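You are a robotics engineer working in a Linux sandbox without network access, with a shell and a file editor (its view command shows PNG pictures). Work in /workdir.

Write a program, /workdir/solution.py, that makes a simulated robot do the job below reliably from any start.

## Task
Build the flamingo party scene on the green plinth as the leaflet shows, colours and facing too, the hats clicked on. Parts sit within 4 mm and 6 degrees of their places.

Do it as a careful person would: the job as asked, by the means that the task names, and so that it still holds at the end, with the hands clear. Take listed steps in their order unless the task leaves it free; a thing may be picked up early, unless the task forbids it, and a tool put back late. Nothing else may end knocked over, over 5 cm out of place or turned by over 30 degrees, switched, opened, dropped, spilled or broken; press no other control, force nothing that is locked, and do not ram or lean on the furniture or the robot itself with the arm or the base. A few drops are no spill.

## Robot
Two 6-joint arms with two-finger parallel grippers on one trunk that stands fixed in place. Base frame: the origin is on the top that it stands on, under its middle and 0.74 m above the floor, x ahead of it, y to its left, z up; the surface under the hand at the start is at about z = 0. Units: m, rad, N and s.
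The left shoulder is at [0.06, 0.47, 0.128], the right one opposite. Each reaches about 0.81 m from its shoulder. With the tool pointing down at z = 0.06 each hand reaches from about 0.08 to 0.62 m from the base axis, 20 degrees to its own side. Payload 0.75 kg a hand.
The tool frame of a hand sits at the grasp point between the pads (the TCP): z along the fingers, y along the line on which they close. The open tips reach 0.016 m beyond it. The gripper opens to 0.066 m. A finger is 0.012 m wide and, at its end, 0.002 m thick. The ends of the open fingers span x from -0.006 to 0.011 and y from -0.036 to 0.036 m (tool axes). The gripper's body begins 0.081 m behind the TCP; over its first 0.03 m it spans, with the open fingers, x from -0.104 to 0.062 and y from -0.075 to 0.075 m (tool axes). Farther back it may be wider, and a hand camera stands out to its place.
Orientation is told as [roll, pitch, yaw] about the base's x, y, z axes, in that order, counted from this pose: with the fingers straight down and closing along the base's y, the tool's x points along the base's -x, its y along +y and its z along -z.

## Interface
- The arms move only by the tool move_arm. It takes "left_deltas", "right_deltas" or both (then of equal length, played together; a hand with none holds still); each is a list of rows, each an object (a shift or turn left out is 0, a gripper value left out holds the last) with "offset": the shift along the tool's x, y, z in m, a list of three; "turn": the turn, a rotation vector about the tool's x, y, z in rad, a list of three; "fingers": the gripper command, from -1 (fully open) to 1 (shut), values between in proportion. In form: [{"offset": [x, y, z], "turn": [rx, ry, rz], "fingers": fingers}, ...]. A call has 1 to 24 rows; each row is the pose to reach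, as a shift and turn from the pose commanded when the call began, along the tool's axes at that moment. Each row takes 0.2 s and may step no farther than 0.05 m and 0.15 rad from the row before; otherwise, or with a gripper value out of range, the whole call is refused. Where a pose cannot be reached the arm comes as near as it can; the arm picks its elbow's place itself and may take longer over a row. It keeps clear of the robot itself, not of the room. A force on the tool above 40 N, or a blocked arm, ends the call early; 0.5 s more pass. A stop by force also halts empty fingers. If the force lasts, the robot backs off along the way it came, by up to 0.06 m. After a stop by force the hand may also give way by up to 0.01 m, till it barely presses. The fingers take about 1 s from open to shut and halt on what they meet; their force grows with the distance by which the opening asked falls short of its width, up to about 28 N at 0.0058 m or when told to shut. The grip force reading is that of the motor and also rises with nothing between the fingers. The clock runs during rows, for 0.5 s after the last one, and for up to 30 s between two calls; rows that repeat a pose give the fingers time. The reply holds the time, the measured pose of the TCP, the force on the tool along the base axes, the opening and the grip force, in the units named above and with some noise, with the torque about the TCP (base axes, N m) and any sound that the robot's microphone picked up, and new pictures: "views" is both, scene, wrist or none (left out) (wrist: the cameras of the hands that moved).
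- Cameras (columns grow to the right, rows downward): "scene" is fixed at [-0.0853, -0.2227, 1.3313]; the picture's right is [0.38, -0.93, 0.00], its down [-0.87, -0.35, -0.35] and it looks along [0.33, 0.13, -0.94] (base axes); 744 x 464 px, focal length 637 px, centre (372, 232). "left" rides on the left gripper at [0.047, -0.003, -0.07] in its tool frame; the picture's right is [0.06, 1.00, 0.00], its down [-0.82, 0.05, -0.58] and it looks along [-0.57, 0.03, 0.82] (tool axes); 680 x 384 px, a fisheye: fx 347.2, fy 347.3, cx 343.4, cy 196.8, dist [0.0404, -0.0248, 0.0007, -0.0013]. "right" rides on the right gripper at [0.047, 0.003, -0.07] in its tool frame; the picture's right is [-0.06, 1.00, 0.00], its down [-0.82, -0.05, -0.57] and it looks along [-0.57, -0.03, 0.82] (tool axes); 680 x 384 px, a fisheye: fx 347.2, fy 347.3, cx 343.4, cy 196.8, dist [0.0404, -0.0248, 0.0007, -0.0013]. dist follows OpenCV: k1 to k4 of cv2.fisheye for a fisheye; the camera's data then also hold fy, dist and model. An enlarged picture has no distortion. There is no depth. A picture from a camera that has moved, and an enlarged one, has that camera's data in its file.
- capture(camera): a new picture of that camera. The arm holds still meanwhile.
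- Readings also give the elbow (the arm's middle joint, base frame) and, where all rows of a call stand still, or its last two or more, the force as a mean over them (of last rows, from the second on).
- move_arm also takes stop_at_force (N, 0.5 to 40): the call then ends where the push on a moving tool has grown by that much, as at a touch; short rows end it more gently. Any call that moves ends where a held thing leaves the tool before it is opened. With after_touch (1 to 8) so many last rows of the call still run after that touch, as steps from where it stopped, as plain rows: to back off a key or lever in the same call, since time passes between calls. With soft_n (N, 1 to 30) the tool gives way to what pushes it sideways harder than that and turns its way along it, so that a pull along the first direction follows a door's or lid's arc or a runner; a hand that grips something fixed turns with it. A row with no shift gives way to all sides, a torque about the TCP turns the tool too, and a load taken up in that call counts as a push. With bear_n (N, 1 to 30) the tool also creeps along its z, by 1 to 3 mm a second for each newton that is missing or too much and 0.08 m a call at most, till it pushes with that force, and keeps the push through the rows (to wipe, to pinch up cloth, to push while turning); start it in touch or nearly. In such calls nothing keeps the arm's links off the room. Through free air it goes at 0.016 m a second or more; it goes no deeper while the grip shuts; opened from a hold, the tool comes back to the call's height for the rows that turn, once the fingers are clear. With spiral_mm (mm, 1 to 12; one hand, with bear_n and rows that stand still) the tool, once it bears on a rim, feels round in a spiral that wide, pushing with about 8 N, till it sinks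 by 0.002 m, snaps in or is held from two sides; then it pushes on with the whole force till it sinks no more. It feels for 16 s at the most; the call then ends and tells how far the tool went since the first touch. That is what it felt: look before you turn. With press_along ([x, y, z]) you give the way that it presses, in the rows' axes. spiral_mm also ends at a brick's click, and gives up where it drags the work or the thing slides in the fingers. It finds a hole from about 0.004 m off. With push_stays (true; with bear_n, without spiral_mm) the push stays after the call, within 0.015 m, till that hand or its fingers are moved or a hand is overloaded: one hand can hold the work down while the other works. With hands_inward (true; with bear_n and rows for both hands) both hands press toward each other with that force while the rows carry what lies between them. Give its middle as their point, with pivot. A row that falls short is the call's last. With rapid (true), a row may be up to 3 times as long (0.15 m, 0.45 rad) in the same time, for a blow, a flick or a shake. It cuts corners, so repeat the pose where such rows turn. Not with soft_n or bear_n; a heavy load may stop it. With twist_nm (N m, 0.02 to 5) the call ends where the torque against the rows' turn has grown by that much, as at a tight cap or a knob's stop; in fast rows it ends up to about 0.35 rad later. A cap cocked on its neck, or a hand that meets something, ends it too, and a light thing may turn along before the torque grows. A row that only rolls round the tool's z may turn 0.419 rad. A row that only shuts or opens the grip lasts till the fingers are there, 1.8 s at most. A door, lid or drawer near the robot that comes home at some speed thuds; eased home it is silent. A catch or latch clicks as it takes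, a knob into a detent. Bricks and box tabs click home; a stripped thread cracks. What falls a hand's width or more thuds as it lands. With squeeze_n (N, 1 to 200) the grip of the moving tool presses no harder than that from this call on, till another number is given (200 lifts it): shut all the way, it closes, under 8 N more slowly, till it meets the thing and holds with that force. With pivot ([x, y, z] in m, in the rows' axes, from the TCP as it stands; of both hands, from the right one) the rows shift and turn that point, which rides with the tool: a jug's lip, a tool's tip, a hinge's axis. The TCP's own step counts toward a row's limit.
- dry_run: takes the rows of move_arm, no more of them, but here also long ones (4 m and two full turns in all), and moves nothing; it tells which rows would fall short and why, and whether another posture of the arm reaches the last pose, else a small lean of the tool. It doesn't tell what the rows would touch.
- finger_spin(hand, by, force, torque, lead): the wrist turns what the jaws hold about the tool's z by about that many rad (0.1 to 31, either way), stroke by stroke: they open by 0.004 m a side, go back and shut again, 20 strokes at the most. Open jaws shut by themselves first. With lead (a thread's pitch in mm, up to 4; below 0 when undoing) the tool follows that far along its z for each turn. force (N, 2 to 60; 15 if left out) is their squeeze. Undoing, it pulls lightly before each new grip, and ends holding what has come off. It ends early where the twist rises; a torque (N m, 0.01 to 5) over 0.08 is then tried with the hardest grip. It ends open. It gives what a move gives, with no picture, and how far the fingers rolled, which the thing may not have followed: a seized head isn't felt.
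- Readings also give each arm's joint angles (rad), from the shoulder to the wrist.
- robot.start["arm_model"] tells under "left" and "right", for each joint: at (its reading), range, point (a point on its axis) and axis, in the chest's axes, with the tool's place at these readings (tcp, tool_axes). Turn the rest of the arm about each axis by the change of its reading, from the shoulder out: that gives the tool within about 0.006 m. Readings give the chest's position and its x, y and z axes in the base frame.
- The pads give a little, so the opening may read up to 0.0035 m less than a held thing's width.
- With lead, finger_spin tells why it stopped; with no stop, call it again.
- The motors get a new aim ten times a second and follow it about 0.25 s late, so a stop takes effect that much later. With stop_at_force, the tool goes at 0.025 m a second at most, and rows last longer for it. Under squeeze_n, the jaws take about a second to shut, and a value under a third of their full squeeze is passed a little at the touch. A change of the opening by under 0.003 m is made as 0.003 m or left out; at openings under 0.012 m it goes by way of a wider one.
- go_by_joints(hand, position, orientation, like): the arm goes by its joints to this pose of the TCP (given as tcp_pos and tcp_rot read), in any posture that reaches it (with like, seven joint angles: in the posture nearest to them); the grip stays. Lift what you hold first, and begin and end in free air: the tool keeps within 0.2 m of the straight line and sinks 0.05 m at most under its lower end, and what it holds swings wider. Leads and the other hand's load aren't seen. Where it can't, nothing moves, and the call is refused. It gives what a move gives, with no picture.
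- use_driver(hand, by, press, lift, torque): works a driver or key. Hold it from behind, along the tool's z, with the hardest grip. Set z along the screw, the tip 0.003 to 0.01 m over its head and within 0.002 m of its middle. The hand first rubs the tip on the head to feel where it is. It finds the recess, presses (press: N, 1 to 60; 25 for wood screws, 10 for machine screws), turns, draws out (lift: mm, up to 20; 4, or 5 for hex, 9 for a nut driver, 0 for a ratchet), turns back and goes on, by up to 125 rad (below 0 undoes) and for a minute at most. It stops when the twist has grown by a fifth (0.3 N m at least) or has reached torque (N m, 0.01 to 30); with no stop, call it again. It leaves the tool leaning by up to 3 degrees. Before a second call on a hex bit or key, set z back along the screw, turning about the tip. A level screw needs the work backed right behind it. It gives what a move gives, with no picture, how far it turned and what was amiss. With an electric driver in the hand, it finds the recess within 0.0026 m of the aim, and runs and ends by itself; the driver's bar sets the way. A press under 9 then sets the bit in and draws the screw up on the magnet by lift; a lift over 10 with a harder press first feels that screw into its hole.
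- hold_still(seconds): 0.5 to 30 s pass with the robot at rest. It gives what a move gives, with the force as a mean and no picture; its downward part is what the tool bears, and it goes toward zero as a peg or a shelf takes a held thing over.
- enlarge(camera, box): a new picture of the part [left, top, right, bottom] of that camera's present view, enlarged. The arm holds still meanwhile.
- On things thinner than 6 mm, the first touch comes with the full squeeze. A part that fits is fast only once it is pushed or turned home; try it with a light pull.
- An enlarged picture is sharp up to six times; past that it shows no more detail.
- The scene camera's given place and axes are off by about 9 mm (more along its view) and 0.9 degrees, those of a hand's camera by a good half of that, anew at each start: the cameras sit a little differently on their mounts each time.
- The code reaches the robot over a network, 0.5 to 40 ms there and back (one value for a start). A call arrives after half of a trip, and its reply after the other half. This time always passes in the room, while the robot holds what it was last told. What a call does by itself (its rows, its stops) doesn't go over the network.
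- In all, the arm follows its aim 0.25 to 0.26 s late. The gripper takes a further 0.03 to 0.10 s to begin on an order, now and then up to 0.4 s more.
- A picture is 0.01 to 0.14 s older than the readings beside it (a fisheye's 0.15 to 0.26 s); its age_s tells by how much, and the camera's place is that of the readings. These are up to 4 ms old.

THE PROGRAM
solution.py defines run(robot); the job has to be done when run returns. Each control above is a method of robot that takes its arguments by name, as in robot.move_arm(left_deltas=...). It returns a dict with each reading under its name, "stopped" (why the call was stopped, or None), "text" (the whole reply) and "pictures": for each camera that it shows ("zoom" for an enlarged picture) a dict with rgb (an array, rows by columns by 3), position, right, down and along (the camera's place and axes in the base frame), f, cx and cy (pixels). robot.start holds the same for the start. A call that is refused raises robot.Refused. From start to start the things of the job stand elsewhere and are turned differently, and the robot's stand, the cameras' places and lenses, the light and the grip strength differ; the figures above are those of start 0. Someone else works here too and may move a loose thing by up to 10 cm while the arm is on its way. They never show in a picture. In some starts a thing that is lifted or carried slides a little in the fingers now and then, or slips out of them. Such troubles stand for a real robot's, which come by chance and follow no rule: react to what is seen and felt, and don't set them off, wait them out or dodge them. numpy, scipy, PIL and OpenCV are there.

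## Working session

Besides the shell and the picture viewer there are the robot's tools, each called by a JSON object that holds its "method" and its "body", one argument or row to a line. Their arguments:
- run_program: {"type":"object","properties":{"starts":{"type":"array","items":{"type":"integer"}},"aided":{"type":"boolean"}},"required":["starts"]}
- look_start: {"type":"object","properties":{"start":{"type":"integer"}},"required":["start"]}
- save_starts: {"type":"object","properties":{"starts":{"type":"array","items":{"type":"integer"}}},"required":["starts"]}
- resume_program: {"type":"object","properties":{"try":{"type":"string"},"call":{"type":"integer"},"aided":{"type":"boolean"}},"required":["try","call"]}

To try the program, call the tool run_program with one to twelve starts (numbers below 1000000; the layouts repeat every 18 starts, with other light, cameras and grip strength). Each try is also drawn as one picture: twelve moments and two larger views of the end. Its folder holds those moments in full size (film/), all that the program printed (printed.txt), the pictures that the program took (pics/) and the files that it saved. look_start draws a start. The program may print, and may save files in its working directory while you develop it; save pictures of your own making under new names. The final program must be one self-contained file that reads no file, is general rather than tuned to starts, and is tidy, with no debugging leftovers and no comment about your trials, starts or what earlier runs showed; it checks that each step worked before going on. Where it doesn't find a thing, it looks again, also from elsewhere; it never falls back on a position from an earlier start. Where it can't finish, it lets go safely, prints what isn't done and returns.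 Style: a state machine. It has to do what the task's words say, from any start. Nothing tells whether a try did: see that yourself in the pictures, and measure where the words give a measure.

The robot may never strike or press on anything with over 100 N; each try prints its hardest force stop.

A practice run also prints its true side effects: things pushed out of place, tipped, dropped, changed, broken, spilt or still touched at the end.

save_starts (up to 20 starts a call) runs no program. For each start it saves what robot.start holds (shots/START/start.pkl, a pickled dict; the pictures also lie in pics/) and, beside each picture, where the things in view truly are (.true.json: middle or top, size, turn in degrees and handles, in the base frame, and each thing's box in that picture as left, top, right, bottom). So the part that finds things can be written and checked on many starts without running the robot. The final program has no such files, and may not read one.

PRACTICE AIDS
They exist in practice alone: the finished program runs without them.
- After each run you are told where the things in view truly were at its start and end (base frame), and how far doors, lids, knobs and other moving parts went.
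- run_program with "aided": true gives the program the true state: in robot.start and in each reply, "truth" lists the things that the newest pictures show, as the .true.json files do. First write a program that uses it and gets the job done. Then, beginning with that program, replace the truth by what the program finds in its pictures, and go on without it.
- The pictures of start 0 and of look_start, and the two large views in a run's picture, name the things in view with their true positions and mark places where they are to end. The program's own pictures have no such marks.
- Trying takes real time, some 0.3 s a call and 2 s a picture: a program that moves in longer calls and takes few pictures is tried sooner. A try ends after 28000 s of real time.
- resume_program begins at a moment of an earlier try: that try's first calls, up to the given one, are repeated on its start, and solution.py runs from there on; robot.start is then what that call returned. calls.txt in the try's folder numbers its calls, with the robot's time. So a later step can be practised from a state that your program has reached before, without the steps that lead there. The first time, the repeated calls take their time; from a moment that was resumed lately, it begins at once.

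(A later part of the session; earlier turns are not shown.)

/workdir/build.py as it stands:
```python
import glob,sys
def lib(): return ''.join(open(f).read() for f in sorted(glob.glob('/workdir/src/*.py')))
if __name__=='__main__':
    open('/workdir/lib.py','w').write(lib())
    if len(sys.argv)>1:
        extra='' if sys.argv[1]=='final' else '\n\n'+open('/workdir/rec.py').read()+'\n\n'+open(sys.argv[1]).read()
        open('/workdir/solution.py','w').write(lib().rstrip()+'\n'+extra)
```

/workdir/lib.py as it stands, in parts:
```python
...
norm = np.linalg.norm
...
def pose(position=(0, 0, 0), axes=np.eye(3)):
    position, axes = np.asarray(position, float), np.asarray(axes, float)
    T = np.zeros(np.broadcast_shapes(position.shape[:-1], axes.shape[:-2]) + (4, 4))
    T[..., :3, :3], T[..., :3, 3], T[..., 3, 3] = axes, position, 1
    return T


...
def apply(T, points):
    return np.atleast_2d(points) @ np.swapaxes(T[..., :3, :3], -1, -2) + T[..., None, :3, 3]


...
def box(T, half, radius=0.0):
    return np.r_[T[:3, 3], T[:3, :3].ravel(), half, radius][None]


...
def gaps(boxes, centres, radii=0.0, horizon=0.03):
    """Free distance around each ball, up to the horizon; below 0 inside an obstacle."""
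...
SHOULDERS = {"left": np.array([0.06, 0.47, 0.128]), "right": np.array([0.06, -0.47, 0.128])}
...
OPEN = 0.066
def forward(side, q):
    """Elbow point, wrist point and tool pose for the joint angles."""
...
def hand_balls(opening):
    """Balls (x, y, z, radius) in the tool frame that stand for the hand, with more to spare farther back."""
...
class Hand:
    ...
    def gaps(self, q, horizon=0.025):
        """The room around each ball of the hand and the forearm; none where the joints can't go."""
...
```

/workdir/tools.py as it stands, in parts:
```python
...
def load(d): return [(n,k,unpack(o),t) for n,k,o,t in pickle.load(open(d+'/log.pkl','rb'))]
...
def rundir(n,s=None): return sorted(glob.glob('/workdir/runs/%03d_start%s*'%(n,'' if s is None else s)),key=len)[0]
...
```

{"method": "run_program", "body": {
  "starts": [0,1]
}}

```text
start 0: the program ran to its end; ended at 9 s after 264 calls; force stops 0; side effects: none; picture: runs/016_start0/film.png
truly, at the start (base frame, m): flamingo figure middle [0.427, 0.23, 0.067], turned -90.0 degrees; flamingo figure middle [0.427, 0.15, 0.061], turned -90.0 degrees; balloon bunch middle [0.377, 0.23, 0.03], turned -90.0 degrees; balloon bunch middle [0.377, 0.15, 0.03], turned -90.0 degrees; balloon bunch middle [0.327, 0.19, 0.03], turned -90.0 degrees; backdrop middle [0.477, 0.19, 0.091], turned -90.0 degrees; tall balloon middle [0.427, -0.346, 0.065], turned -90.0 degrees; tall balloon middle [0.467, -0.224, 0.065], turned -90.0 degrees; short balloon middle [0.394, -0.36, 0.026], turned -59.0 degrees; short balloon middle [0.484, -0.373, 0.011], turned 122.0 degrees; tall balloon middle [0.466, -0.304, 0.065], turned -90.0 degrees; tall balloon middle [0.428, -0.264, 0.065], turned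 -90.0 degrees; short balloon middle [0.315, -0.21, 0.013], turned 158.0 degrees; short balloon middle [0.433, -0.148, 0.013], turned -61.0 degrees; toy present middle [0.239, -0.387, 0.014], turned 92.0 degrees; toy present middle [0.234, -0.215, 0.02], turned 71.0 degrees
truly, at the end (base frame, m): flamingo figure middle [0.427, 0.23, 0.067], turned -90.0 degrees; flamingo figure middle [0.427, 0.15, 0.061], turned -90.0 degrees; balloon bunch middle [0.377, 0.23, 0.03], turned -90.0 degrees; balloon bunch middle [0.377, 0.15, 0.03], turned -90.0 degrees; balloon bunch middle [0.327, 0.19, 0.03], turned -90.0 degrees; backdrop middle [0.477, 0.19, 0.091], turned -90.0 degrees; tall balloon middle [0.427, -0.346, 0.065], turned -90.0 degrees; tall balloon middle [0.467, -0.224, 0.065], turned -90.0 degrees; short balloon middle [0.394, -0.36, 0.026], turned -59.0 degrees; short balloon middle [0.484, -0.373, 0.011], turned 122.0 degrees; tall balloon middle [0.466, -0.304, 0.065], turned -90.0 degrees; tall balloon middle [0.428, -0.264, 0.065], turned -90.0 degrees; short balloon middle [0.315, -0.21, 0.013], turned 158.0 degrees; short balloon middle [0.433, -0.148, 0.013], turned -61.0 degrees; toy present middle [0.239, -0.387, 0.014], turned 92.0 degrees; toy present middle [0.234, -0.215, 0.02], turned 71.0 degrees

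start 1: the program ran to its end; ended at 7 s after 264 calls; force stops 0; side effects: none; picture: runs/016_start1/film.png
truly, at the start (base frame, m): flamingo figure middle [0.427, 0.23, 0.067], turned -90.0 degrees; flamingo figure middle [0.427, 0.15, 0.061], turned -90.0 degrees; balloon bunch middle [0.377, 0.23, 0.03], turned -90.0 degrees; balloon bunch middle [0.377, 0.15, 0.03], turned -90.0 degrees; balloon bunch middle [0.327, 0.19, 0.03], turned -90.0 degrees; backdrop middle [0.477, 0.19, 0.091], turned -90.0 degrees; tall balloon middle [0.426, -0.346, 0.065], turned -90.0 degrees; tall balloon middle [0.468, -0.224, 0.065], turned -90.0 degrees; short balloon middle [0.421, -0.385, 0.007], turned 81.0 degrees; short balloon middle [0.33, -0.305, 0.027], turned -51.0 degrees; tall balloon middle [0.466, -0.304, 0.065], turned -90.0 degrees; tall balloon middle [0.427, -0.264, 0.065], turned -90.0 degrees; short balloon middle [0.424, -0.17, 0.013], turned 35.0 degrees; short balloon middle [0.514, -0.083, 0.011], turned -119.0 degrees; toy present middle [0.214, -0.357, 0.02], turned -32.0 degrees; toy present middle [0.289, -0.194, 0.02], turned -26.0 degrees
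truly, at the end (base frame, m): flamingo figure middle [0.427, 0.23, 0.067], turned -90.0 degrees; flamingo figure middle [0.427, 0.15, 0.061], turned -90.0 degrees; balloon bunch middle [0.377, 0.23, 0.03], turned -90.0 degrees; balloon bunch middle [0.377, 0.15, 0.03], turned -90.0 degrees; balloon bunch middle [0.327, 0.19, 0.03], turned -90.0 degrees; backdrop middle [0.477, 0.19, 0.091], turned -90.0 degrees; tall balloon middle [0.426, -0.346, 0.065], turned -90.0 degrees; tall balloon middle [0.468, -0.224, 0.065], turned -90.0 degrees; short balloon middle [0.421, -0.385, 0.007], turned 81.0 degrees; short balloon middle [0.33, -0.305, 0.027], turned -51.0 degrees; tall balloon middle [0.466, -0.304, 0.065], turned -90.0 degrees; tall balloon middle [0.427, -0.264, 0.065], turned -90.0 degrees; short balloon middle [0.424, -0.17, 0.013], turned 35.0 degrees; short balloon middle [0.514, -0.083, 0.011], turned -119.0 degrees; toy present middle [0.214, -0.357, 0.02], turned -32.0 degrees; toy present middle [0.289, -0.194, 0.02], turned -26.0 degrees
```

```bash
cd /workdir && cat > t.py <<'E'
from tools import *
import re,collections
D=sum((pickle.load(open(rundir(16,s)+'/dry.pkl','rb')) for s in(0,1)),[])
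print(collections.Counter(re.sub(r'[-\d.]+','#',t)[:150] for a,t in D).most_common(6))
Q=[];Yv=[]
for aims,t in D:
    m=re.search(r'row (\d+): ([^;]*)',t)
    if not m: Q+=list(aims);Yv+=[0]*8
    else:
        k=int(m.group(1));Q+=list(aims[:k-1]);Yv+=[0]*(k-1)
        if 'body' in m.group(2): Q.append(aims[k-1]);Yv.append(1)
Q=np.array(Q);Yv=np.array(Yv);print(len(Q),Yv.sum())
e,w,T=forward('right',Q);b=hand_balls(OPEN);c=apply(T,b[:,:3]);sh=SHOULDERS['right']
def seg(c,a,b_):
    a=np.broadcast_to(a,(len(c),3))[:,None];d=np.broadcast_to(b_,(len(c),3))[:,None]-a;t=np.clip(np.sum((c-a)*d,-1)/np.sum(d*d,-1),0,1);return norm(c-a-t[...,None]*d,axis=-1)
F={'pillar':(seg(c,sh*[1,1,0],sh)-b[:,3]).min(1),'upper':(seg(c,sh,e)-b[:,3]).min(1),'pole':(seg(c,0*Z,Z)-b[:,3]).min(1),'fore':(seg(c[:,-25:-4],e,w)-b[-25:-4,3]).min(1),'base':gaps(box(pose(sh*[1,1,0]),(.1,.1,.03)),c,b[:,3],.3).min(1),'q2':(3.0-Q[:,2])/10}
pickle.dump((Q,Yv,F),open('cache/dry.pkl','wb'))
M=np.array(list(F.values())).T
from scipy.optimize import differential_evolution
def loss(th): p=(M<th).any(1);return 10*np.sum(~p&(Yv==1))+np.sum(p&(Yv==0))
r=differential_evolution(loss,[(-.05,.15)]*6,seed=0,maxiter=300,tol=0);p=(M<r.x).any(1);print(list(F),r.x*1000,np.sum(~p&(Yv==1)),np.sum(p&(Yv==0)))
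for k in range(6):
    oth=np.delete(M<r.x,k,1).any(1);print(list(F)[k],'fail',np.sort(M[~oth&(Yv==1),k])[-8:]*1000,'ok',np.sort(M[Yv==0,k])[:40:5]*1000)
E
python3 t.py
```

```text
[('every row is in reach', 425), ('right hand would fall short: row #, # (row #: joint # at its end (# is at the shoulder); short by # m and # rad; another posture of the arm reaches th', 29), ('right hand would fall short: row # (row #: joint # at its end (# is at the shoulder); short by # m and # rad; another posture of the arm reaches the l', 24), ("right hand would fall short: row # (row #: the arm would meet the robot's body; short by # m and # rad; no clear posture reaches the last pose from he", 14), ("right hand would fall short: row #, # (row #: the arm would meet the robot's body; short by # m and # rad; no clear posture reaches the last pose from", 10), ('right hand would fall short: row #, #, # (row #: joint # at its end (# is at the shoulder); short by # m and # rad; another posture of the arm reaches', 9)]
4021 26
['pillar', 'upper', 'pole', 'fore', 'base', 'q2'] [ 9.44 58.23 45.98 16.11 53.57  4.16] 1 39
pillar fail [348.41] ok [40.25 61.68 67.25 73.16 76.58 79.03 86.25 87.21]
upper fail [ 34.86  37.29  50.34  55.08  57.92 237.6 ] ok [40.25 56.76 62.43 66.83 72.62 74.62 76.76 78.85]
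pole fail [43.07 53.29] ok [ 3.76 42.4  47.8  52.48 56.13 61.04 65.26 70.05]
fore fail [80.98] ok [21.93 26.48 34.84 36.17 39.8  41.32 43.25 44.51]
base fail [ 32.95  34.43  35.51  47.13  48.81  48.92  53.57 298.31] ok [16.93 30.31 38.56 44.21 48.26 50.75 54.72 57.18]
q2 fail [141.75] ok [11.45 22.57 26.19 28.84 33.01 34.56 35.89 37.85]
```

```bash
cd /workdir && cat > t.py <<'E'
from tools import *
import re,collections
D=sum((pickle.load(open(rundir(16,s)+'/dry.pkl','rb')) for s in(0,1)),[])
J=collections.defaultdict(list)
for aims,t in D:
    m=re.search(r'row (\d+): joint (\d)',t)
    if m: J[m.group(2)].append(aims[int(m.group(1))-1])
for k,v in J.items():
    v=np.array(v);print(k,len(v));print(v[:5])
    j=int(k)-1-(int(k)>3);print(np.sort(v[:,j]))
Q,Yv,F=pickle.load(open('cache/dry.pkl','rb'))
e,w,T=forward('right',Q);b=hand_balls(OPEN);c=apply(T,b[:,:3])-SHOULDERS['right']*[1,1,0]
k=(Yv==1)&(F['upper']>.06)
for i in np.flatnonzero(k):
    r=norm(c[i,:,:2],axis=1)-b[:,3];j=np.argmin(np.hypot(r,np.maximum(c[i,:,2]-.1,0)));print(Q[i],j,c[i,j]*1000,round(r[j]*1000),round(F['pole'][i]*1000))
E
python3 t.py
```

```text
6 64
[[ 0.59  0.02  1.52  0.53  1.49 -2.71]
 [ 1.64 -0.15  2.15 -1.01  1.29 -1.71]
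 [-0.53  0.13  2.19 -0.18  1.74  2.89]
 [ 0.89 -0.28  2.35 -0.36  0.95 -2.15]
 [ 0.75 -0.3   2.52 -0.62  0.51 -1.98]]
[0.43 0.51 0.51 0.6  0.66 0.77 0.89 0.9  0.95 0.95 0.98 1.05 1.08 1.1  1.13 1.15 1.18 1.2  1.2  1.24 1.28 1.29 1.31 1.33 1.39 1.43 1.45 1.46 1.46 1.48 1.49 1.5  1.51 1.58 1.59 1.6  1.67 1.67 1.68
 1.69 1.69 1.7  1.71 1.71 1.72 1.72 1.73 1.74 1.74 1.76 1.8  1.81 1.82 1.82 1.84 1.84 1.86 1.86 1.93 2.02 2.04 2.05 2.06 2.07]
4 3
[[ 1.02  0.42  1.91  2.34  0.98  2.23]
 [ 1.42  0.05  2.43  2.53  0.64  2.55]
 [ 1.4   0.05  2.39 -2.37  0.84 -0.25]]
[1.91 2.39 2.43]
[ 1.14 -0.46  2.92 -1.23  1.05 -0.16] 79 [ 97.13  22.78 104.81] 79 331
[ 2.13  0.16  1.58 -0.76  1.68  0.86] 80 [-137.46  317.19  263.81] 323 53
[-0.75 -0.11  2.47 -0.24  1.46  1.56] 4 [ 28.33 -87.18  77.83] 90 559
[ 0.68 -0.29  2.72  0.77  1.19  0.87] 66 [ 40.47  81.33 119.72] 70 270
[ 0.72  0.12  2.43 -0.28  1.64  2.49] 2 [71.42 21.34 79.43] 73 345
[-0.84 -0.08  2.43  0.05  1.52  0.77] 4 [ 49.22 -68.59  79.47] 83 548
[-0.89 -0.39  2.56 -0.19  1.58 -2.45] 25 [-11.62 -79.38 122.  ] 75 491
[-1.86 -0.26  2.57  0.11  1.29  0.01] 4 [-39.18 -91.45  41.  ] 98 557
[ 2.15 -0.02  2.62 -0.57  1.19 -0.81] 72 [-49.2   95.8   96.94] 87 227
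[-0.58  0.4   2.6   0.86  1.73 -1.64] 80 [116.25  -6.43  83.54] 93 426
[ 0.42 -0.37  2.46 -0.12  1.53  0.58] 4 [100.02 -11.49 105.17] 99 391
[ 0.37 -0.7   2.61  0.13  1.21  0.96] 52 [ 85.49  40.21 132.87] 82 384
[ 2.05  0.21  2.01 -0.96  1.21 -0.84] 72 [-85.64 292.83 131.93] 284 43
[ 0.14 -0.17  2.4   0.13  1.7   2.85] 1 [94.73  8.12 90.94] 94 408
[-0.19 -0.41  2.79 -0.65  0.37 -1.96] 82 [107.32  -0.71  84.58] 84 465
[ 0.8  -0.63  2.59  0.02  1.29 -2.69] 43 [ 83.73  48.23 123.17] 87 318
[ 1.71 -0.09  2.54  0.39  1.48  1.23] 42 [-45.75  72.43 103.64] 76 198
[-1.27 -0.09  2.42 -0.04  1.42  2.39] 42 [  43.5  -104.54  108.74] 103 574
[ 1.   -0.37  2.61 -0.24  1.08  1.55] 73 [ 73.41  73.69 147.84] 83 305
```

```bash
cd /workdir && ls -la . src exp runs | head -120 && wc -l src/*.py
```

```text
.:
total 272
drwxr-xr-x 11 agent agent  4096 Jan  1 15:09 .
drwxr-xr-x 22 root  root   4096 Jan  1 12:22 ..
drwxr-xr-x  2 agent agent  4096 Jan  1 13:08 __pycache__
-rw-r--r--  1 agent agent  1250 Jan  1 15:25 a.txt
-rw-r--r--  1 agent agent  1081 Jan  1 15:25 b.txt
-rw-r--r--  1 agent agent   801 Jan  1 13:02 base0.py
-rw-r--r--  1 agent agent   390 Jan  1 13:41 build.py
drwxr-xr-x  2 agent agent  4096 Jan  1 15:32 cache
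-rw-r--r--  1 agent agent  1549 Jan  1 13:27 cal0.py
-rw-r--r--  1 agent agent  1548 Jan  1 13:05 dev0.py
-rw-r--r--  1 agent agent  2007 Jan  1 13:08 dev1.py
drwxr-xr-x  2 agent agent  4096 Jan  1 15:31 exp
-rw-r--r--  1 agent agent   850 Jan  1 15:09 find_test.py
-rw-r--r--  1 agent agent  1602 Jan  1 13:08 kin0.py
-rw-r--r--  1 agent agent 76908 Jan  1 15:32 lib.py
drwxr-xr-x  2 agent agent  4096 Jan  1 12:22 pics
-rw-r--r--  1 agent agent  2366 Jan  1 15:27 rec.py
drwxr-xr-x 35 agent agent  4096 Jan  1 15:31 runs
drwxr-xr-x 20 agent agent  4096 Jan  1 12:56 shots
-rw-r--r--  1 agent agent 80357 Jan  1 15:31 solution.py
drwxr-xr-x  2 agent agent  4096 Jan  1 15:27 src
drwxr-xr-x  3 agent agent  4096 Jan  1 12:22 start0
-rw-r--r--  1 agent agent   730 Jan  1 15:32 t.py
-rw-r--r--  1 agent agent  3801 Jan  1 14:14 t2.py
-rw-r--r--  1 agent agent   576 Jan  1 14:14 t3.py
-rw-r--r--  1 agent agent  5716 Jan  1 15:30 tools.py
-rw-r--r--  1 agent agent  4080 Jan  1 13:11 vis0.py
drwxr-xr-x  2 agent agent  4096 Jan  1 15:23 viz

exp:
total 20
drwxr-xr-x  2 agent agent 4096 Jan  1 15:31 .
drwxr-xr-x 11 agent agent 4096 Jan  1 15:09 ..
-rw-r--r--  1 agent agent 1081 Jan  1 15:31 dry.py
-rw-r--r--  1 agent agent  238 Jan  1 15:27 e1.py
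-rw-r--r--  1 agent agent 1114 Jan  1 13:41 survey.py

runs:
total 140
drwxr-xr-x 35 agent agent 4096 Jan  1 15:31 .
drwxr-xr-x 11 agent agent 4096 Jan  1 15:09 ..
drwxr-xr-x  3 agent agent 4096 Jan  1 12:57 002_start1
drwxr-xr-x  4 agent agent 4096 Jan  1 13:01 003_start0
drwxr-xr-x  4 agent agent 4096 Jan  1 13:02 004_start0
drwxr-xr-x  4 agent agent 4096 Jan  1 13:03 005_start0
drwxr-xr-x  4 agent agent 4096 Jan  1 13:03 005_start7
drwxr-xr-x  4 agent agent 4096 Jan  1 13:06 006_start0
drwxr-xr-x  4 agent agent 4096 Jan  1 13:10 007_start0
drwxr-xr-x  4 agent agent 4096 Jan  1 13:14 008_start0
drwxr-xr-x  4 agent agent 4096 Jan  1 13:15 009_start0
drwxr-xr-x  4 agent agent 4096 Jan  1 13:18 010_start0
drwxr-xr-x  4 agent agent 4096 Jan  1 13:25 011_start0
drwxr-xr-x  4 agent agent 4096 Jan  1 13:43 012_start0
drwxr-xr-x  4 agent agent 4096 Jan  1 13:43 012_start1
drwxr-xr-x  4 agent agent 4096 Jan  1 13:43 012_start2
drwxr-xr-x  4 agent agent 4096 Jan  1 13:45 013_start10
drwxr-xr-x  4 agent agent 4096 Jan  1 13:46 013_start11
drwxr-xr-x  4 agent agent 4096 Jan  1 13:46 013_start12
drwxr-xr-x  4 agent agent 4096 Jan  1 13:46 013_start13
drwxr-xr-x  4 agent agent 4096 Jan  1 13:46 013_start14
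drwxr-xr-x  4 agent agent 4096 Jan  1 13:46 013_start3
drwxr-xr-x  4 agent agent 4096 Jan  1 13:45 013_start4
drwxr-xr-x  4 agent agent 4096 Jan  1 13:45 013_start5
drwxr-xr-x  4 agent agent 4096 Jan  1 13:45 013_start6
drwxr-xr-x  4 agent agent 4096 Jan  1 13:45 013_start7
drwxr-xr-x  4 agent agent 4096 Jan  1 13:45 013_start8
drwxr-xr-x  4 agent agent 4096 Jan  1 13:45 013_start9
drwxr-xr-x  4 agent agent 4096 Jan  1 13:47 014_start15
drwxr-xr-x  4 agent agent 4096 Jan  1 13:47 014_start16
drwxr-xr-x  4 agent agent 4096 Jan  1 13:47 014_start17
drwxr-xr-x  4 agent agent 4096 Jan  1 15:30 015_start0
drwxr-xr-x  4 agent agent 4096 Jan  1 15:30 015_start7
drwxr-xr-x  4 agent agent 4096 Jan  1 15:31 016_start0
drwxr-xr-x  4 agent agent 4096 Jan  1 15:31 016_start1

src:
total 108
drwxr-xr-x  2 agent agent  4096 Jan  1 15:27 .
drwxr-xr-x 11 agent agent  4096 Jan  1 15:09 ..
-rw-r--r--  1 agent agent  5050 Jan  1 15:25 a_geometry.py
-rw-r--r--  1 agent agent  4589 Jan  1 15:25 b_kinematics.py
-rw-r--r--  1 agent agent  5642 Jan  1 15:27 c_camera.py
-rw-r--r--  1 agent agent  6094 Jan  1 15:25 d_arm.py
-rw-r--r--  1 agent agent 10931 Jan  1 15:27 e_plinth.py
-rw-r--r--  1 agent agent  8746 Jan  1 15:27 f_shapes.py
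-rw-r--r--  1 agent agent  9389 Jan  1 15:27 g_seeing.py
-rw-r--r--  1 agent agent  9918 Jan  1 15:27 h_scene.py
-rw-r--r--  1 agent agent  9773 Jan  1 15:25 i_planning.py
-rw-r--r--  1 agent agent  6776 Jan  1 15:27 k_job.py
  137 src/a_geometry.py
   93 src/b_kinematics.py
  132 src/c_camera.py
  129 src/d_arm.py
  217 src/e_plinth.py
  174 src/f_shapes.py
  161 src/g_seeing.py
  173 src/h_scene.py
  188 src/i_planning.py
  141 src/k_job.py
 1545 total
```

```bash
cd /workdir && cat src/a_geometry.py src/b_kinematics.py src/c_camera.py
```

```text
import functools
import itertools
from dataclasses import dataclass

import cv2
import numpy as np
from scipy import ndimage
from scipy.linalg import block_diag
from scipy.optimize import least_squares
from scipy.sparse.csgraph import dijkstra
from scipy.spatial.transform import Rotation

MM = 1e-3
DEG = np.pi / 180
X, Y, Z = np.eye(3)
inv = np.linalg.inv
norm = np.linalg.norm


class Setback(Exception):
    """A step did not work out; the message says why."""


# ---------------------------------------------------------------- geometry
# A pose is a 4x4 matrix. Most helpers also take stacks of poses or points.

def pose(position=(0, 0, 0), axes=np.eye(3)):
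    position, axes = np.asarray(position, float), np.asarray(axes, float)
    T = np.zeros(np.broadcast_shapes(position.shape[:-1], axes.shape[:-2]) + (4, 4))
    T[..., :3, :3], T[..., :3, 3], T[..., 3, 3] = axes, position, 1
    return T


def turn(axis, angle):
    """The pose turned by angle about axis 0, 1 or 2."""
    T = pose(np.zeros(np.shape(angle) + (3,)))
    i, j = (axis + 1) % 3, (axis + 2) % 3
    T[..., i, i] = T[..., j, j] = np.cos(angle)
    T[..., j, i], T[..., i, j] = np.sin(angle), -np.sin(angle)
    return T


def from_twist(twist):
    """The pose given by a shift and a rotation vector."""
    return pose(twist[..., :3], Rotation.from_rotvec(twist[..., 3:]).as_matrix())


def to_twist(T):
    return np.concatenate([T[..., :3, 3], Rotation.from_matrix(T[..., :3, :3]).as_rotvec()], -1)


def apply(T, points):
    return np.atleast_2d(points) @ np.swapaxes(T[..., :3, :3], -1, -2) + T[..., None, :3, 3]


def shifted(T, shift):
    return pose(shift) @ T


def unit(v):
    return v / (norm(v, axis=-1, keepdims=True) + 1e-12)


def frame(z, x_hint=X):
    """Axes with the given z, and with x as near to the hint as can be."""
    z = unit(np.asarray(z, float))
    y = unit(np.cross(z, np.asarray(x_hint) + [1e-7, 2e-7, 3e-7]))
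    return np.stack([np.cross(y, z), y, z], -1)


def heading(azimuth, elevation=0.0):
    azimuth, elevation = np.broadcast_arrays(azimuth, elevation)
    return np.stack([np.cos(elevation) * np.cos(azimuth),
                     np.cos(elevation) * np.sin(azimuth), np.sin(elevation)], -1)


def combinations(*choices):
    """Every combination of the choices, as one flat array for each of them."""
    return [a.ravel() for a in np.meshgrid(*choices, indexing="ij")]


# An obstacle is a rounded box, kept as one row: centre, axes, half sizes, radius.

def box(T, half, radius=0.0):
    return np.r_[T[:3, 3], T[:3, :3].ravel(), half, radius][None]


def capsule(a, b, radius):
    a, b = np.asarray(a, float), np.asarray(b, float)
    return box(pose((a + b) / 2, frame(b - a + 1e-6 * Z)), (0, 0, norm(b - a) / 2), radius)


def moved(T, boxes):
    axes = T[:3, :3] @ boxes[:, 3:12].reshape(-1, 3, 3)
    return np.c_[apply(T, boxes[:, :3]), axes.reshape(-1, 9), boxes[:, 12:]]


def near(boxes, points, margin):
    """The obstacles that may come within the margin of the points."""
    extent = (np.abs(boxes[:, 3:12].reshape(-1, 3, 3)) @ boxes[:, 12:15, None])[..., 0] + boxes[:, 15:] + margin
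    return boxes[((boxes[:, :3] + extent > points.min(0)) & (boxes[:, :3] - extent < points.max(0))).all(1)]


def gaps(boxes, centres, radii=0.0, horizon=0.03):
    """Free distance around each ball, up to the horizon; below 0 inside an obstacle."""
    flat = centres.reshape(-1, 3).astype("f4")
    radii = np.broadcast_to(radii, centres.shape[:-1]).ravel().astype("f4")
    free = np.full(len(flat), horizon, "f4")
    reach = radii + horizon
    for row in near(boxes, flat, reach.max()).astype("f4") if len(flat) else ():
        local = np.abs(row[3:12].reshape(3, 3).T @ (flat - row[:3]).T) - row[12:15, None]
        depth = local.max(0)
        close = np.flatnonzero(depth < reach + row[15])
        if len(close):
            distance = norm(np.maximum(local[:, close], 0), axis=0) + np.minimum(depth[close], 0)
            free[close] = np.minimum(free[close], distance - row[15] - radii[close])
    return free.reshape(centres.shape[:-1])


def hidden(boxes, eyes, points):
    """Whether an obstacle stands between each eye and its point."""
    eyes, points = np.broadcast_arrays(eyes, points)
    start, end = eyes.reshape(-1, 3), points.reshape(-1, 3)
    blocked = np.zeros(len(start), bool)
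    if len(start):
        boxes = near(boxes, np.r_[start, end], 0.0)
        axes, outer = boxes[:, 3:12].reshape(-1, 3, 3), (boxes[:, 12:15] + boxes[:, 15:])[:, None]
        a, d = (start - boxes[:, None, :3]) @ axes, (end - start) @ axes + 1e-12
        middle, spread = -a / d, outer / np.abs(d)
        enter, leave = (middle - spread).max(2).clip(0), (middle + spread).min(2).clip(None, 1)
        b, r = np.nonzero(enter < leave)
        t = np.linspace(enter[b, r], leave[b, r], 7)[1:-1, :, None]
        outside = norm(np.maximum(np.abs(a[b, r] + t * d[b, r]) - boxes[b, 12:15], 0), axis=-1)
        blocked[r[outside.min(0) <= boxes[b, 15]]] = True
    return blocked.reshape(points.shape[:-1])


# -------------------------------------------------------------- kinematics
# Joints: waist, shoulder, elbow, forearm roll, wrist pitch, wrist roll.

SHOULDERS = {"left": np.array([0.06, 0.47, 0.128]), "right": np.array([0.06, -0.47, 0.128])}
UPPER_ARM, UPPER_BEND = np.hypot(0.3, 0.05955), np.arctan2(0.05955, 0.3)
FOREARM, HAND = 0.3, 0.1997
JOINTS_LOW = np.array([-2.9, -1.7, 0.45, -2.95, 0.25, -2.95])
JOINTS_HIGH = np.array([2.9, 1.16, 3.0, 2.95, 2.13, 2.95])
FINGERS_DOWN = np.diag([-1.0, 1.0, -1.0])
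OPEN = 0.066


def forward(side, q):
    """Elbow point, wrist point and tool pose for the joint angles."""
    q = np.moveaxis(np.asarray(q), -1, 0)
    waist = pose(SHOULDERS[side]) @ turn(2, q[0])
    elbow = waist @ turn(1, q[1] + UPPER_BEND) @ pose(UPPER_ARM * Z)
    wrist = elbow @ turn(1, q[2] - UPPER_BEND) @ pose(FOREARM * Z)
    tool = wrist @ turn(2, q[3]) @ turn(1, q[4]) @ turn(2, q[5]) @ pose(HAND * Z)
    return elbow[..., :3, 3], wrist[..., :3, 3], tool


def inverse(side, T):
    """Joint angles for the tool pose; out of reach, the elbow comes out beyond its limits."""
    w = T[..., :3, 3] - HAND * T[..., :3, 2] - SHOULDERS[side]
    waist = np.arctan2(w[..., 1], w[..., 0])
    cosine = (np.sum(w * w, -1) - UPPER_ARM ** 2 - FOREARM ** 2) / (2 * UPPER_ARM * FOREARM)
    bend = np.arccos(np.clip(cosine, -1, 1))
    lean = (np.arctan2(np.hypot(w[..., 0], w[..., 1]), w[..., 2])
            - np.arctan2(FOREARM * np.sin(bend), UPPER_ARM + FOREARM * np.cos(bend)))
    M = turn(1, -lean - bend) @ turn(2, -waist) @ T
    return np.stack([waist, lean - UPPER_BEND, bend + UPPER_BEND,
                     np.arctan2(M[..., 1, 2], M[..., 0, 2]), np.arccos(np.clip(M[..., 2, 2], -1, 1)),
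                     np.arctan2(M[..., 2, 1], -M[..., 2, 0])], -1)


def joint_room(q):
    """How far the nearest joint limit is."""
    return np.minimum(q - JOINTS_LOW, JOINTS_HIGH - q).min(-1)


def friction_lag(side, q, way):
    """How far a joint's aim lies beyond it after a move forward (way 1) or back (-1); 0 gives the middle."""
    reach = norm(forward(side, q)[2][..., :2, 3] - SHOULDERS[side][:2], axis=-1)
    forth = np.array([3.0, -2.5, 0.0, 3.0, 3.5, 3.5]) * MM
    back = -np.array([3.0, 10.0, 13.0, 3.0, 3.3, 3.2]) * MM - np.multiply.outer(reach, [0, 0.04, 0, 0, 0, 0])
    return (forth + back) / 2 + way * (forth - back) / 2


def read_tool(reply, side):
    axes = Rotation.from_euler("xyz", reply[side + "_tcp_rot"]).as_matrix() @ FINGERS_DOWN
    return pose(reply[side + "_tcp_pos"], axes)


# One finger, slice by slice: distance behind the TCP, its two edges along x, thickness (mm).
FINGER = np.array([[-16, -2.5, 8.5, 2], [0, -12, 12, 8], [22, -26, 17, 16], [33, -34, 25, 20],
                   [46, -34, 25, 25], [78, -34, 24, 25]]) * MM
# The rest of the hand as boxes in the tool frame: centre, half sizes, rounding (mm).
HAND_BODY = np.array([[-7, 0, -92, 29, 76, 14, 0], [47, 0, -81, 8, 8, 8, 8],
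                      [-84, 0, -117, 24, 20, 16, 8], [-35, 0, -125, 30, 20, 15, 0],
                      [0, 0, -170, 0, 0, 40, 42]]) * MM


def finger_slice(behind):
    return [np.interp(behind, FINGER[:, 0], FINGER[:, k]) for k in (1, 2, 3)]


@functools.cache
def hand_balls(opening):
    """Balls (x, y, z, radius) in the tool frame that stand for the hand, with more to spare farther back."""
    balls = []
    for behind in np.array([-15, -12, -8, -3, 3, 10, 18, 27, 38, 52, 68]) * MM:
        low, high, thickness = finger_slice(behind)
        r = thickness / 2 + 0.025 * (behind + 0.015)
        for x, sign in itertools.product(np.linspace(low + thickness / 2, high - thickness / 2, 3), (-1, 1)):
            balls.append((x, sign * (opening / 2 + r), -behind, r))
    body = [(x, y, -91, 21) for x in (-22, 10) for y in np.linspace(-62, 62, 7)]
    body += [(47, 0, -81, 23)] + [(x, y, z, 23) for x, z in ((-98, -110), (-72, -126), (-76, -112)) for y in (-14, 14)]
    body += [(-45, 0, -120, 32), (0, 0, -135, 46), (0, 0, -170, 48), (0, 0, -205, 48)]
    return np.r_[balls, np.array(body) * MM]


def hand_boxes(opening):
    """The hand as obstacles, in the tool frame."""
    boxes = [box(pose(row[:3]), row[3:6], row[6]) for row in HAND_BODY]
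    ends = np.array([-16, -8, 0, 10, 22, 46, 78]) * MM
    for (a, b), sign in itertools.product(zip(ends, ends[1:]), (-1, 1)):
        low, high, thickness = finger_slice(b)
        centre = ((low + high) / 2, sign * (opening + thickness) / 2, -(a + b) / 2)
        boxes.append(box(pose(centre), ((high - low) / 2, thickness / 2, (b - a) / 2)))
    return np.vstack(boxes)


# ----------------------------------------------------------------- cameras

def camera_pose(picture):
    u, _, v = np.linalg.svd(np.c_[picture["right"], picture["down"], picture["along"]])
    return pose(picture["position"], u @ v)


def to_pixels(lens, points):
    """Pixels of points given in the camera's own frame."""
    if "dist" not in lens:
        return lens["f"] * points[..., :2] / np.maximum(points[..., 2:], 1e-3) + [lens["cx"], lens["cy"]]
    r = norm(points[..., :2], axis=-1) + 1e-12
    angle = np.arctan2(r, points[..., 2])
    bent = angle * np.polyval([*lens["dist"][::-1], 1], np.minimum(angle, 1.3) ** 2)
    return (bent / r)[..., None] * points[..., :2] * [lens["f"], lens["fy"]] + [lens["cx"], lens["cy"]]


def to_rays(lens, pixels):
    """Directions in the camera's own frame that the pixels look along."""
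    d = (np.asarray(pixels, float) - [lens["cx"], lens["cy"]]) / [lens["f"], lens.get("fy", lens["f"])]
    if "dist" in lens:
        angle = bent = norm(d, axis=-1) + 1e-12
        for _ in range(5):
            angle = bent / np.polyval([*lens["dist"][::-1], 1], angle ** 2)
        d = d * (np.tan(angle) / bent)[..., None]
    return unit(np.concatenate([d, np.ones(d.shape[:-1] + (1,))], -1))


# Paints: range of hue (degrees), range of saturation, range of brightness.
PAINTS = {"yellow": (39, 68, 0.48, 1, 55, 999), "orange": (5, 35, 0.5, 1, 55, 999),
          "pink": (312, 365, 0.3, 1, 55, 999), "purple": (248, 305, 0.27, 1, 40, 999),
          "teal": (150, 197, 0.36, 1, 35, 999), "blue": (200, 242, 0.4, 1, 45, 999),
          "green": (76, 138, 0.2, 1, 45, 999), "wood": (18, 48, 0.22, 0.5, 65, 999),
          "beige": (10, 52, 0.095, 0.3, 85, 999), "white": (5, 365, 0, 0.24, 105, 999),
          "dark": (5, 365, 0, 0.3, 0, 100)}


def paint_table():
    """For each colour a number with one bit for each of the paints that it may be."""
    colours = np.stack(combinations(*[np.arange(1.5, 256, 4)] * 3), -1).astype("f4")
    hue, saturation, brightness = cv2.cvtColor(colours[:, None], cv2.COLOR_RGB2HSV)[:, 0].T
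    hue = np.where(hue < 5, hue + 360, hue)
    bits = np.zeros(len(hue), "u2")
    for i, (h0, h1, s0, s1, b0, b1) in enumerate(PAINTS.values()):
        bits[(hue >= h0) & (hue <= h1) & (saturation >= s0) & (saturation <= s1)
             & (brightness >= b0) & (brightness <= b1)] |= 1 << i
    return bits.reshape(64, 64, 64)


PAINT_TABLE = paint_table()


def paints_of(rgb):
    return PAINT_TABLE[tuple(np.moveaxis(rgb.astype("u1") // 4, -1, 0))]


def bit(paint):
    return 1 << list(PAINTS).index(paint)


def is_paint(rgb, paint):
    return paints_of(rgb) & bit(paint) > 0


def white_balance(pictures):
    """Gains for red, green and blue that turn the bright, nearly grey things in the pictures grey."""
    rgb = np.reshape([picture[::4, ::4] for picture in pictures], (-1, 3)).astype("f4")
    brightest = rgb.max(1)
    rgb = rgb[(brightest > np.percentile(brightest, 70)) & (rgb.min(1) > 0.74 * brightest) & (brightest < 254)]
    return np.array([205, 204, 200]) / np.median(rgb, 0) if len(rgb) > 500 else np.ones(3)


class View:
    """A picture from a hand's camera. Its pose follows that arm's latest calibration."""

    def __init__(self, arm, picture):
        self.arm, self.lens = arm, picture
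        self.size = np.array(np.shape(picture["rgb"])[1::-1])
        self.reading = inverse(arm.side, camera_pose(picture) @ inv(arm.given_mount))
        self.robot_boxes = arm.other.boxes()
        self.play = 1 * MM      # how far things may lie from where this view shows them
        self.place()
        self.develop()

    def place(self):
        self.T = self.arm.tool_at(self.reading + self.arm.offsets) @ self.arm.mount

    def develop(self):
        self.rgb = np.clip(self.lens["rgb"] * self.arm.gains.astype("f4"), 0, 255).astype("u1")
        self.paints = paints_of(cv2.blur(self.rgb, (3, 3)) if self.lens["f"] > 600 else self.rgb)

    @property
    def eye(self):
        return self.T[:3, 3]

    def project(self, points, T=None):
        T = self.T if T is None else T
        return to_pixels(self.lens, (points - T[:3, 3]) @ T[:3, :3])

    def rays(self, pixels):
        return to_rays(self.lens, pixels) @ self.T[:3, :3].T

    def at_height(self, pixels, z):
        rays = self.rays(pixels)
        return self.eye + rays * (z - self.eye[2]) / np.minimum(rays[..., 2:], -1e-3)

    def pixel_size(self, points):
        return norm(points - self.eye, axis=-1) / self.lens["f"]

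    def inside(self, pixels, border=2):
        return ((pixels > border) & (pixels < self.size - 1 - border)).all(-1)

    def covers(self, points, T=None):
        """Whether the points are in the picture and not behind the hand's own open fingers."""
        T = self.T if T is None else T
        return self.inside(self.project(points, T)) & self.arm.in_sight((points - T[:3, 3]) @ T[:3, :3])

    def sees(self, points, obstacles):
        return self.covers(points) & ~hidden(np.r_[obstacles, self.robot_boxes], self.eye, points)

    def lookup(self, points, image):
        """The image's values where the points show."""
        pixels = np.round(self.project(points)).astype(int).clip(0, self.size - 1)
        return image[pixels[..., 1], pixels[..., 0]]

    def sample(self, pixels):
        flat = pixels.reshape(-1, 2).astype("f4")
        rows = np.pad(flat, ((0, -len(flat) % 256 or 256), (0, 0))).reshape(-1, 256, 2)
        values = cv2.remap(self.rgb, rows, None, cv2.INTER_LINEAR, borderMode=cv2.BORDER_REPLICATE)
        return values.reshape(-1, 3)[:len(flat)].reshape(pixels.shape[:-1] + (3,)).astype("f4")
```

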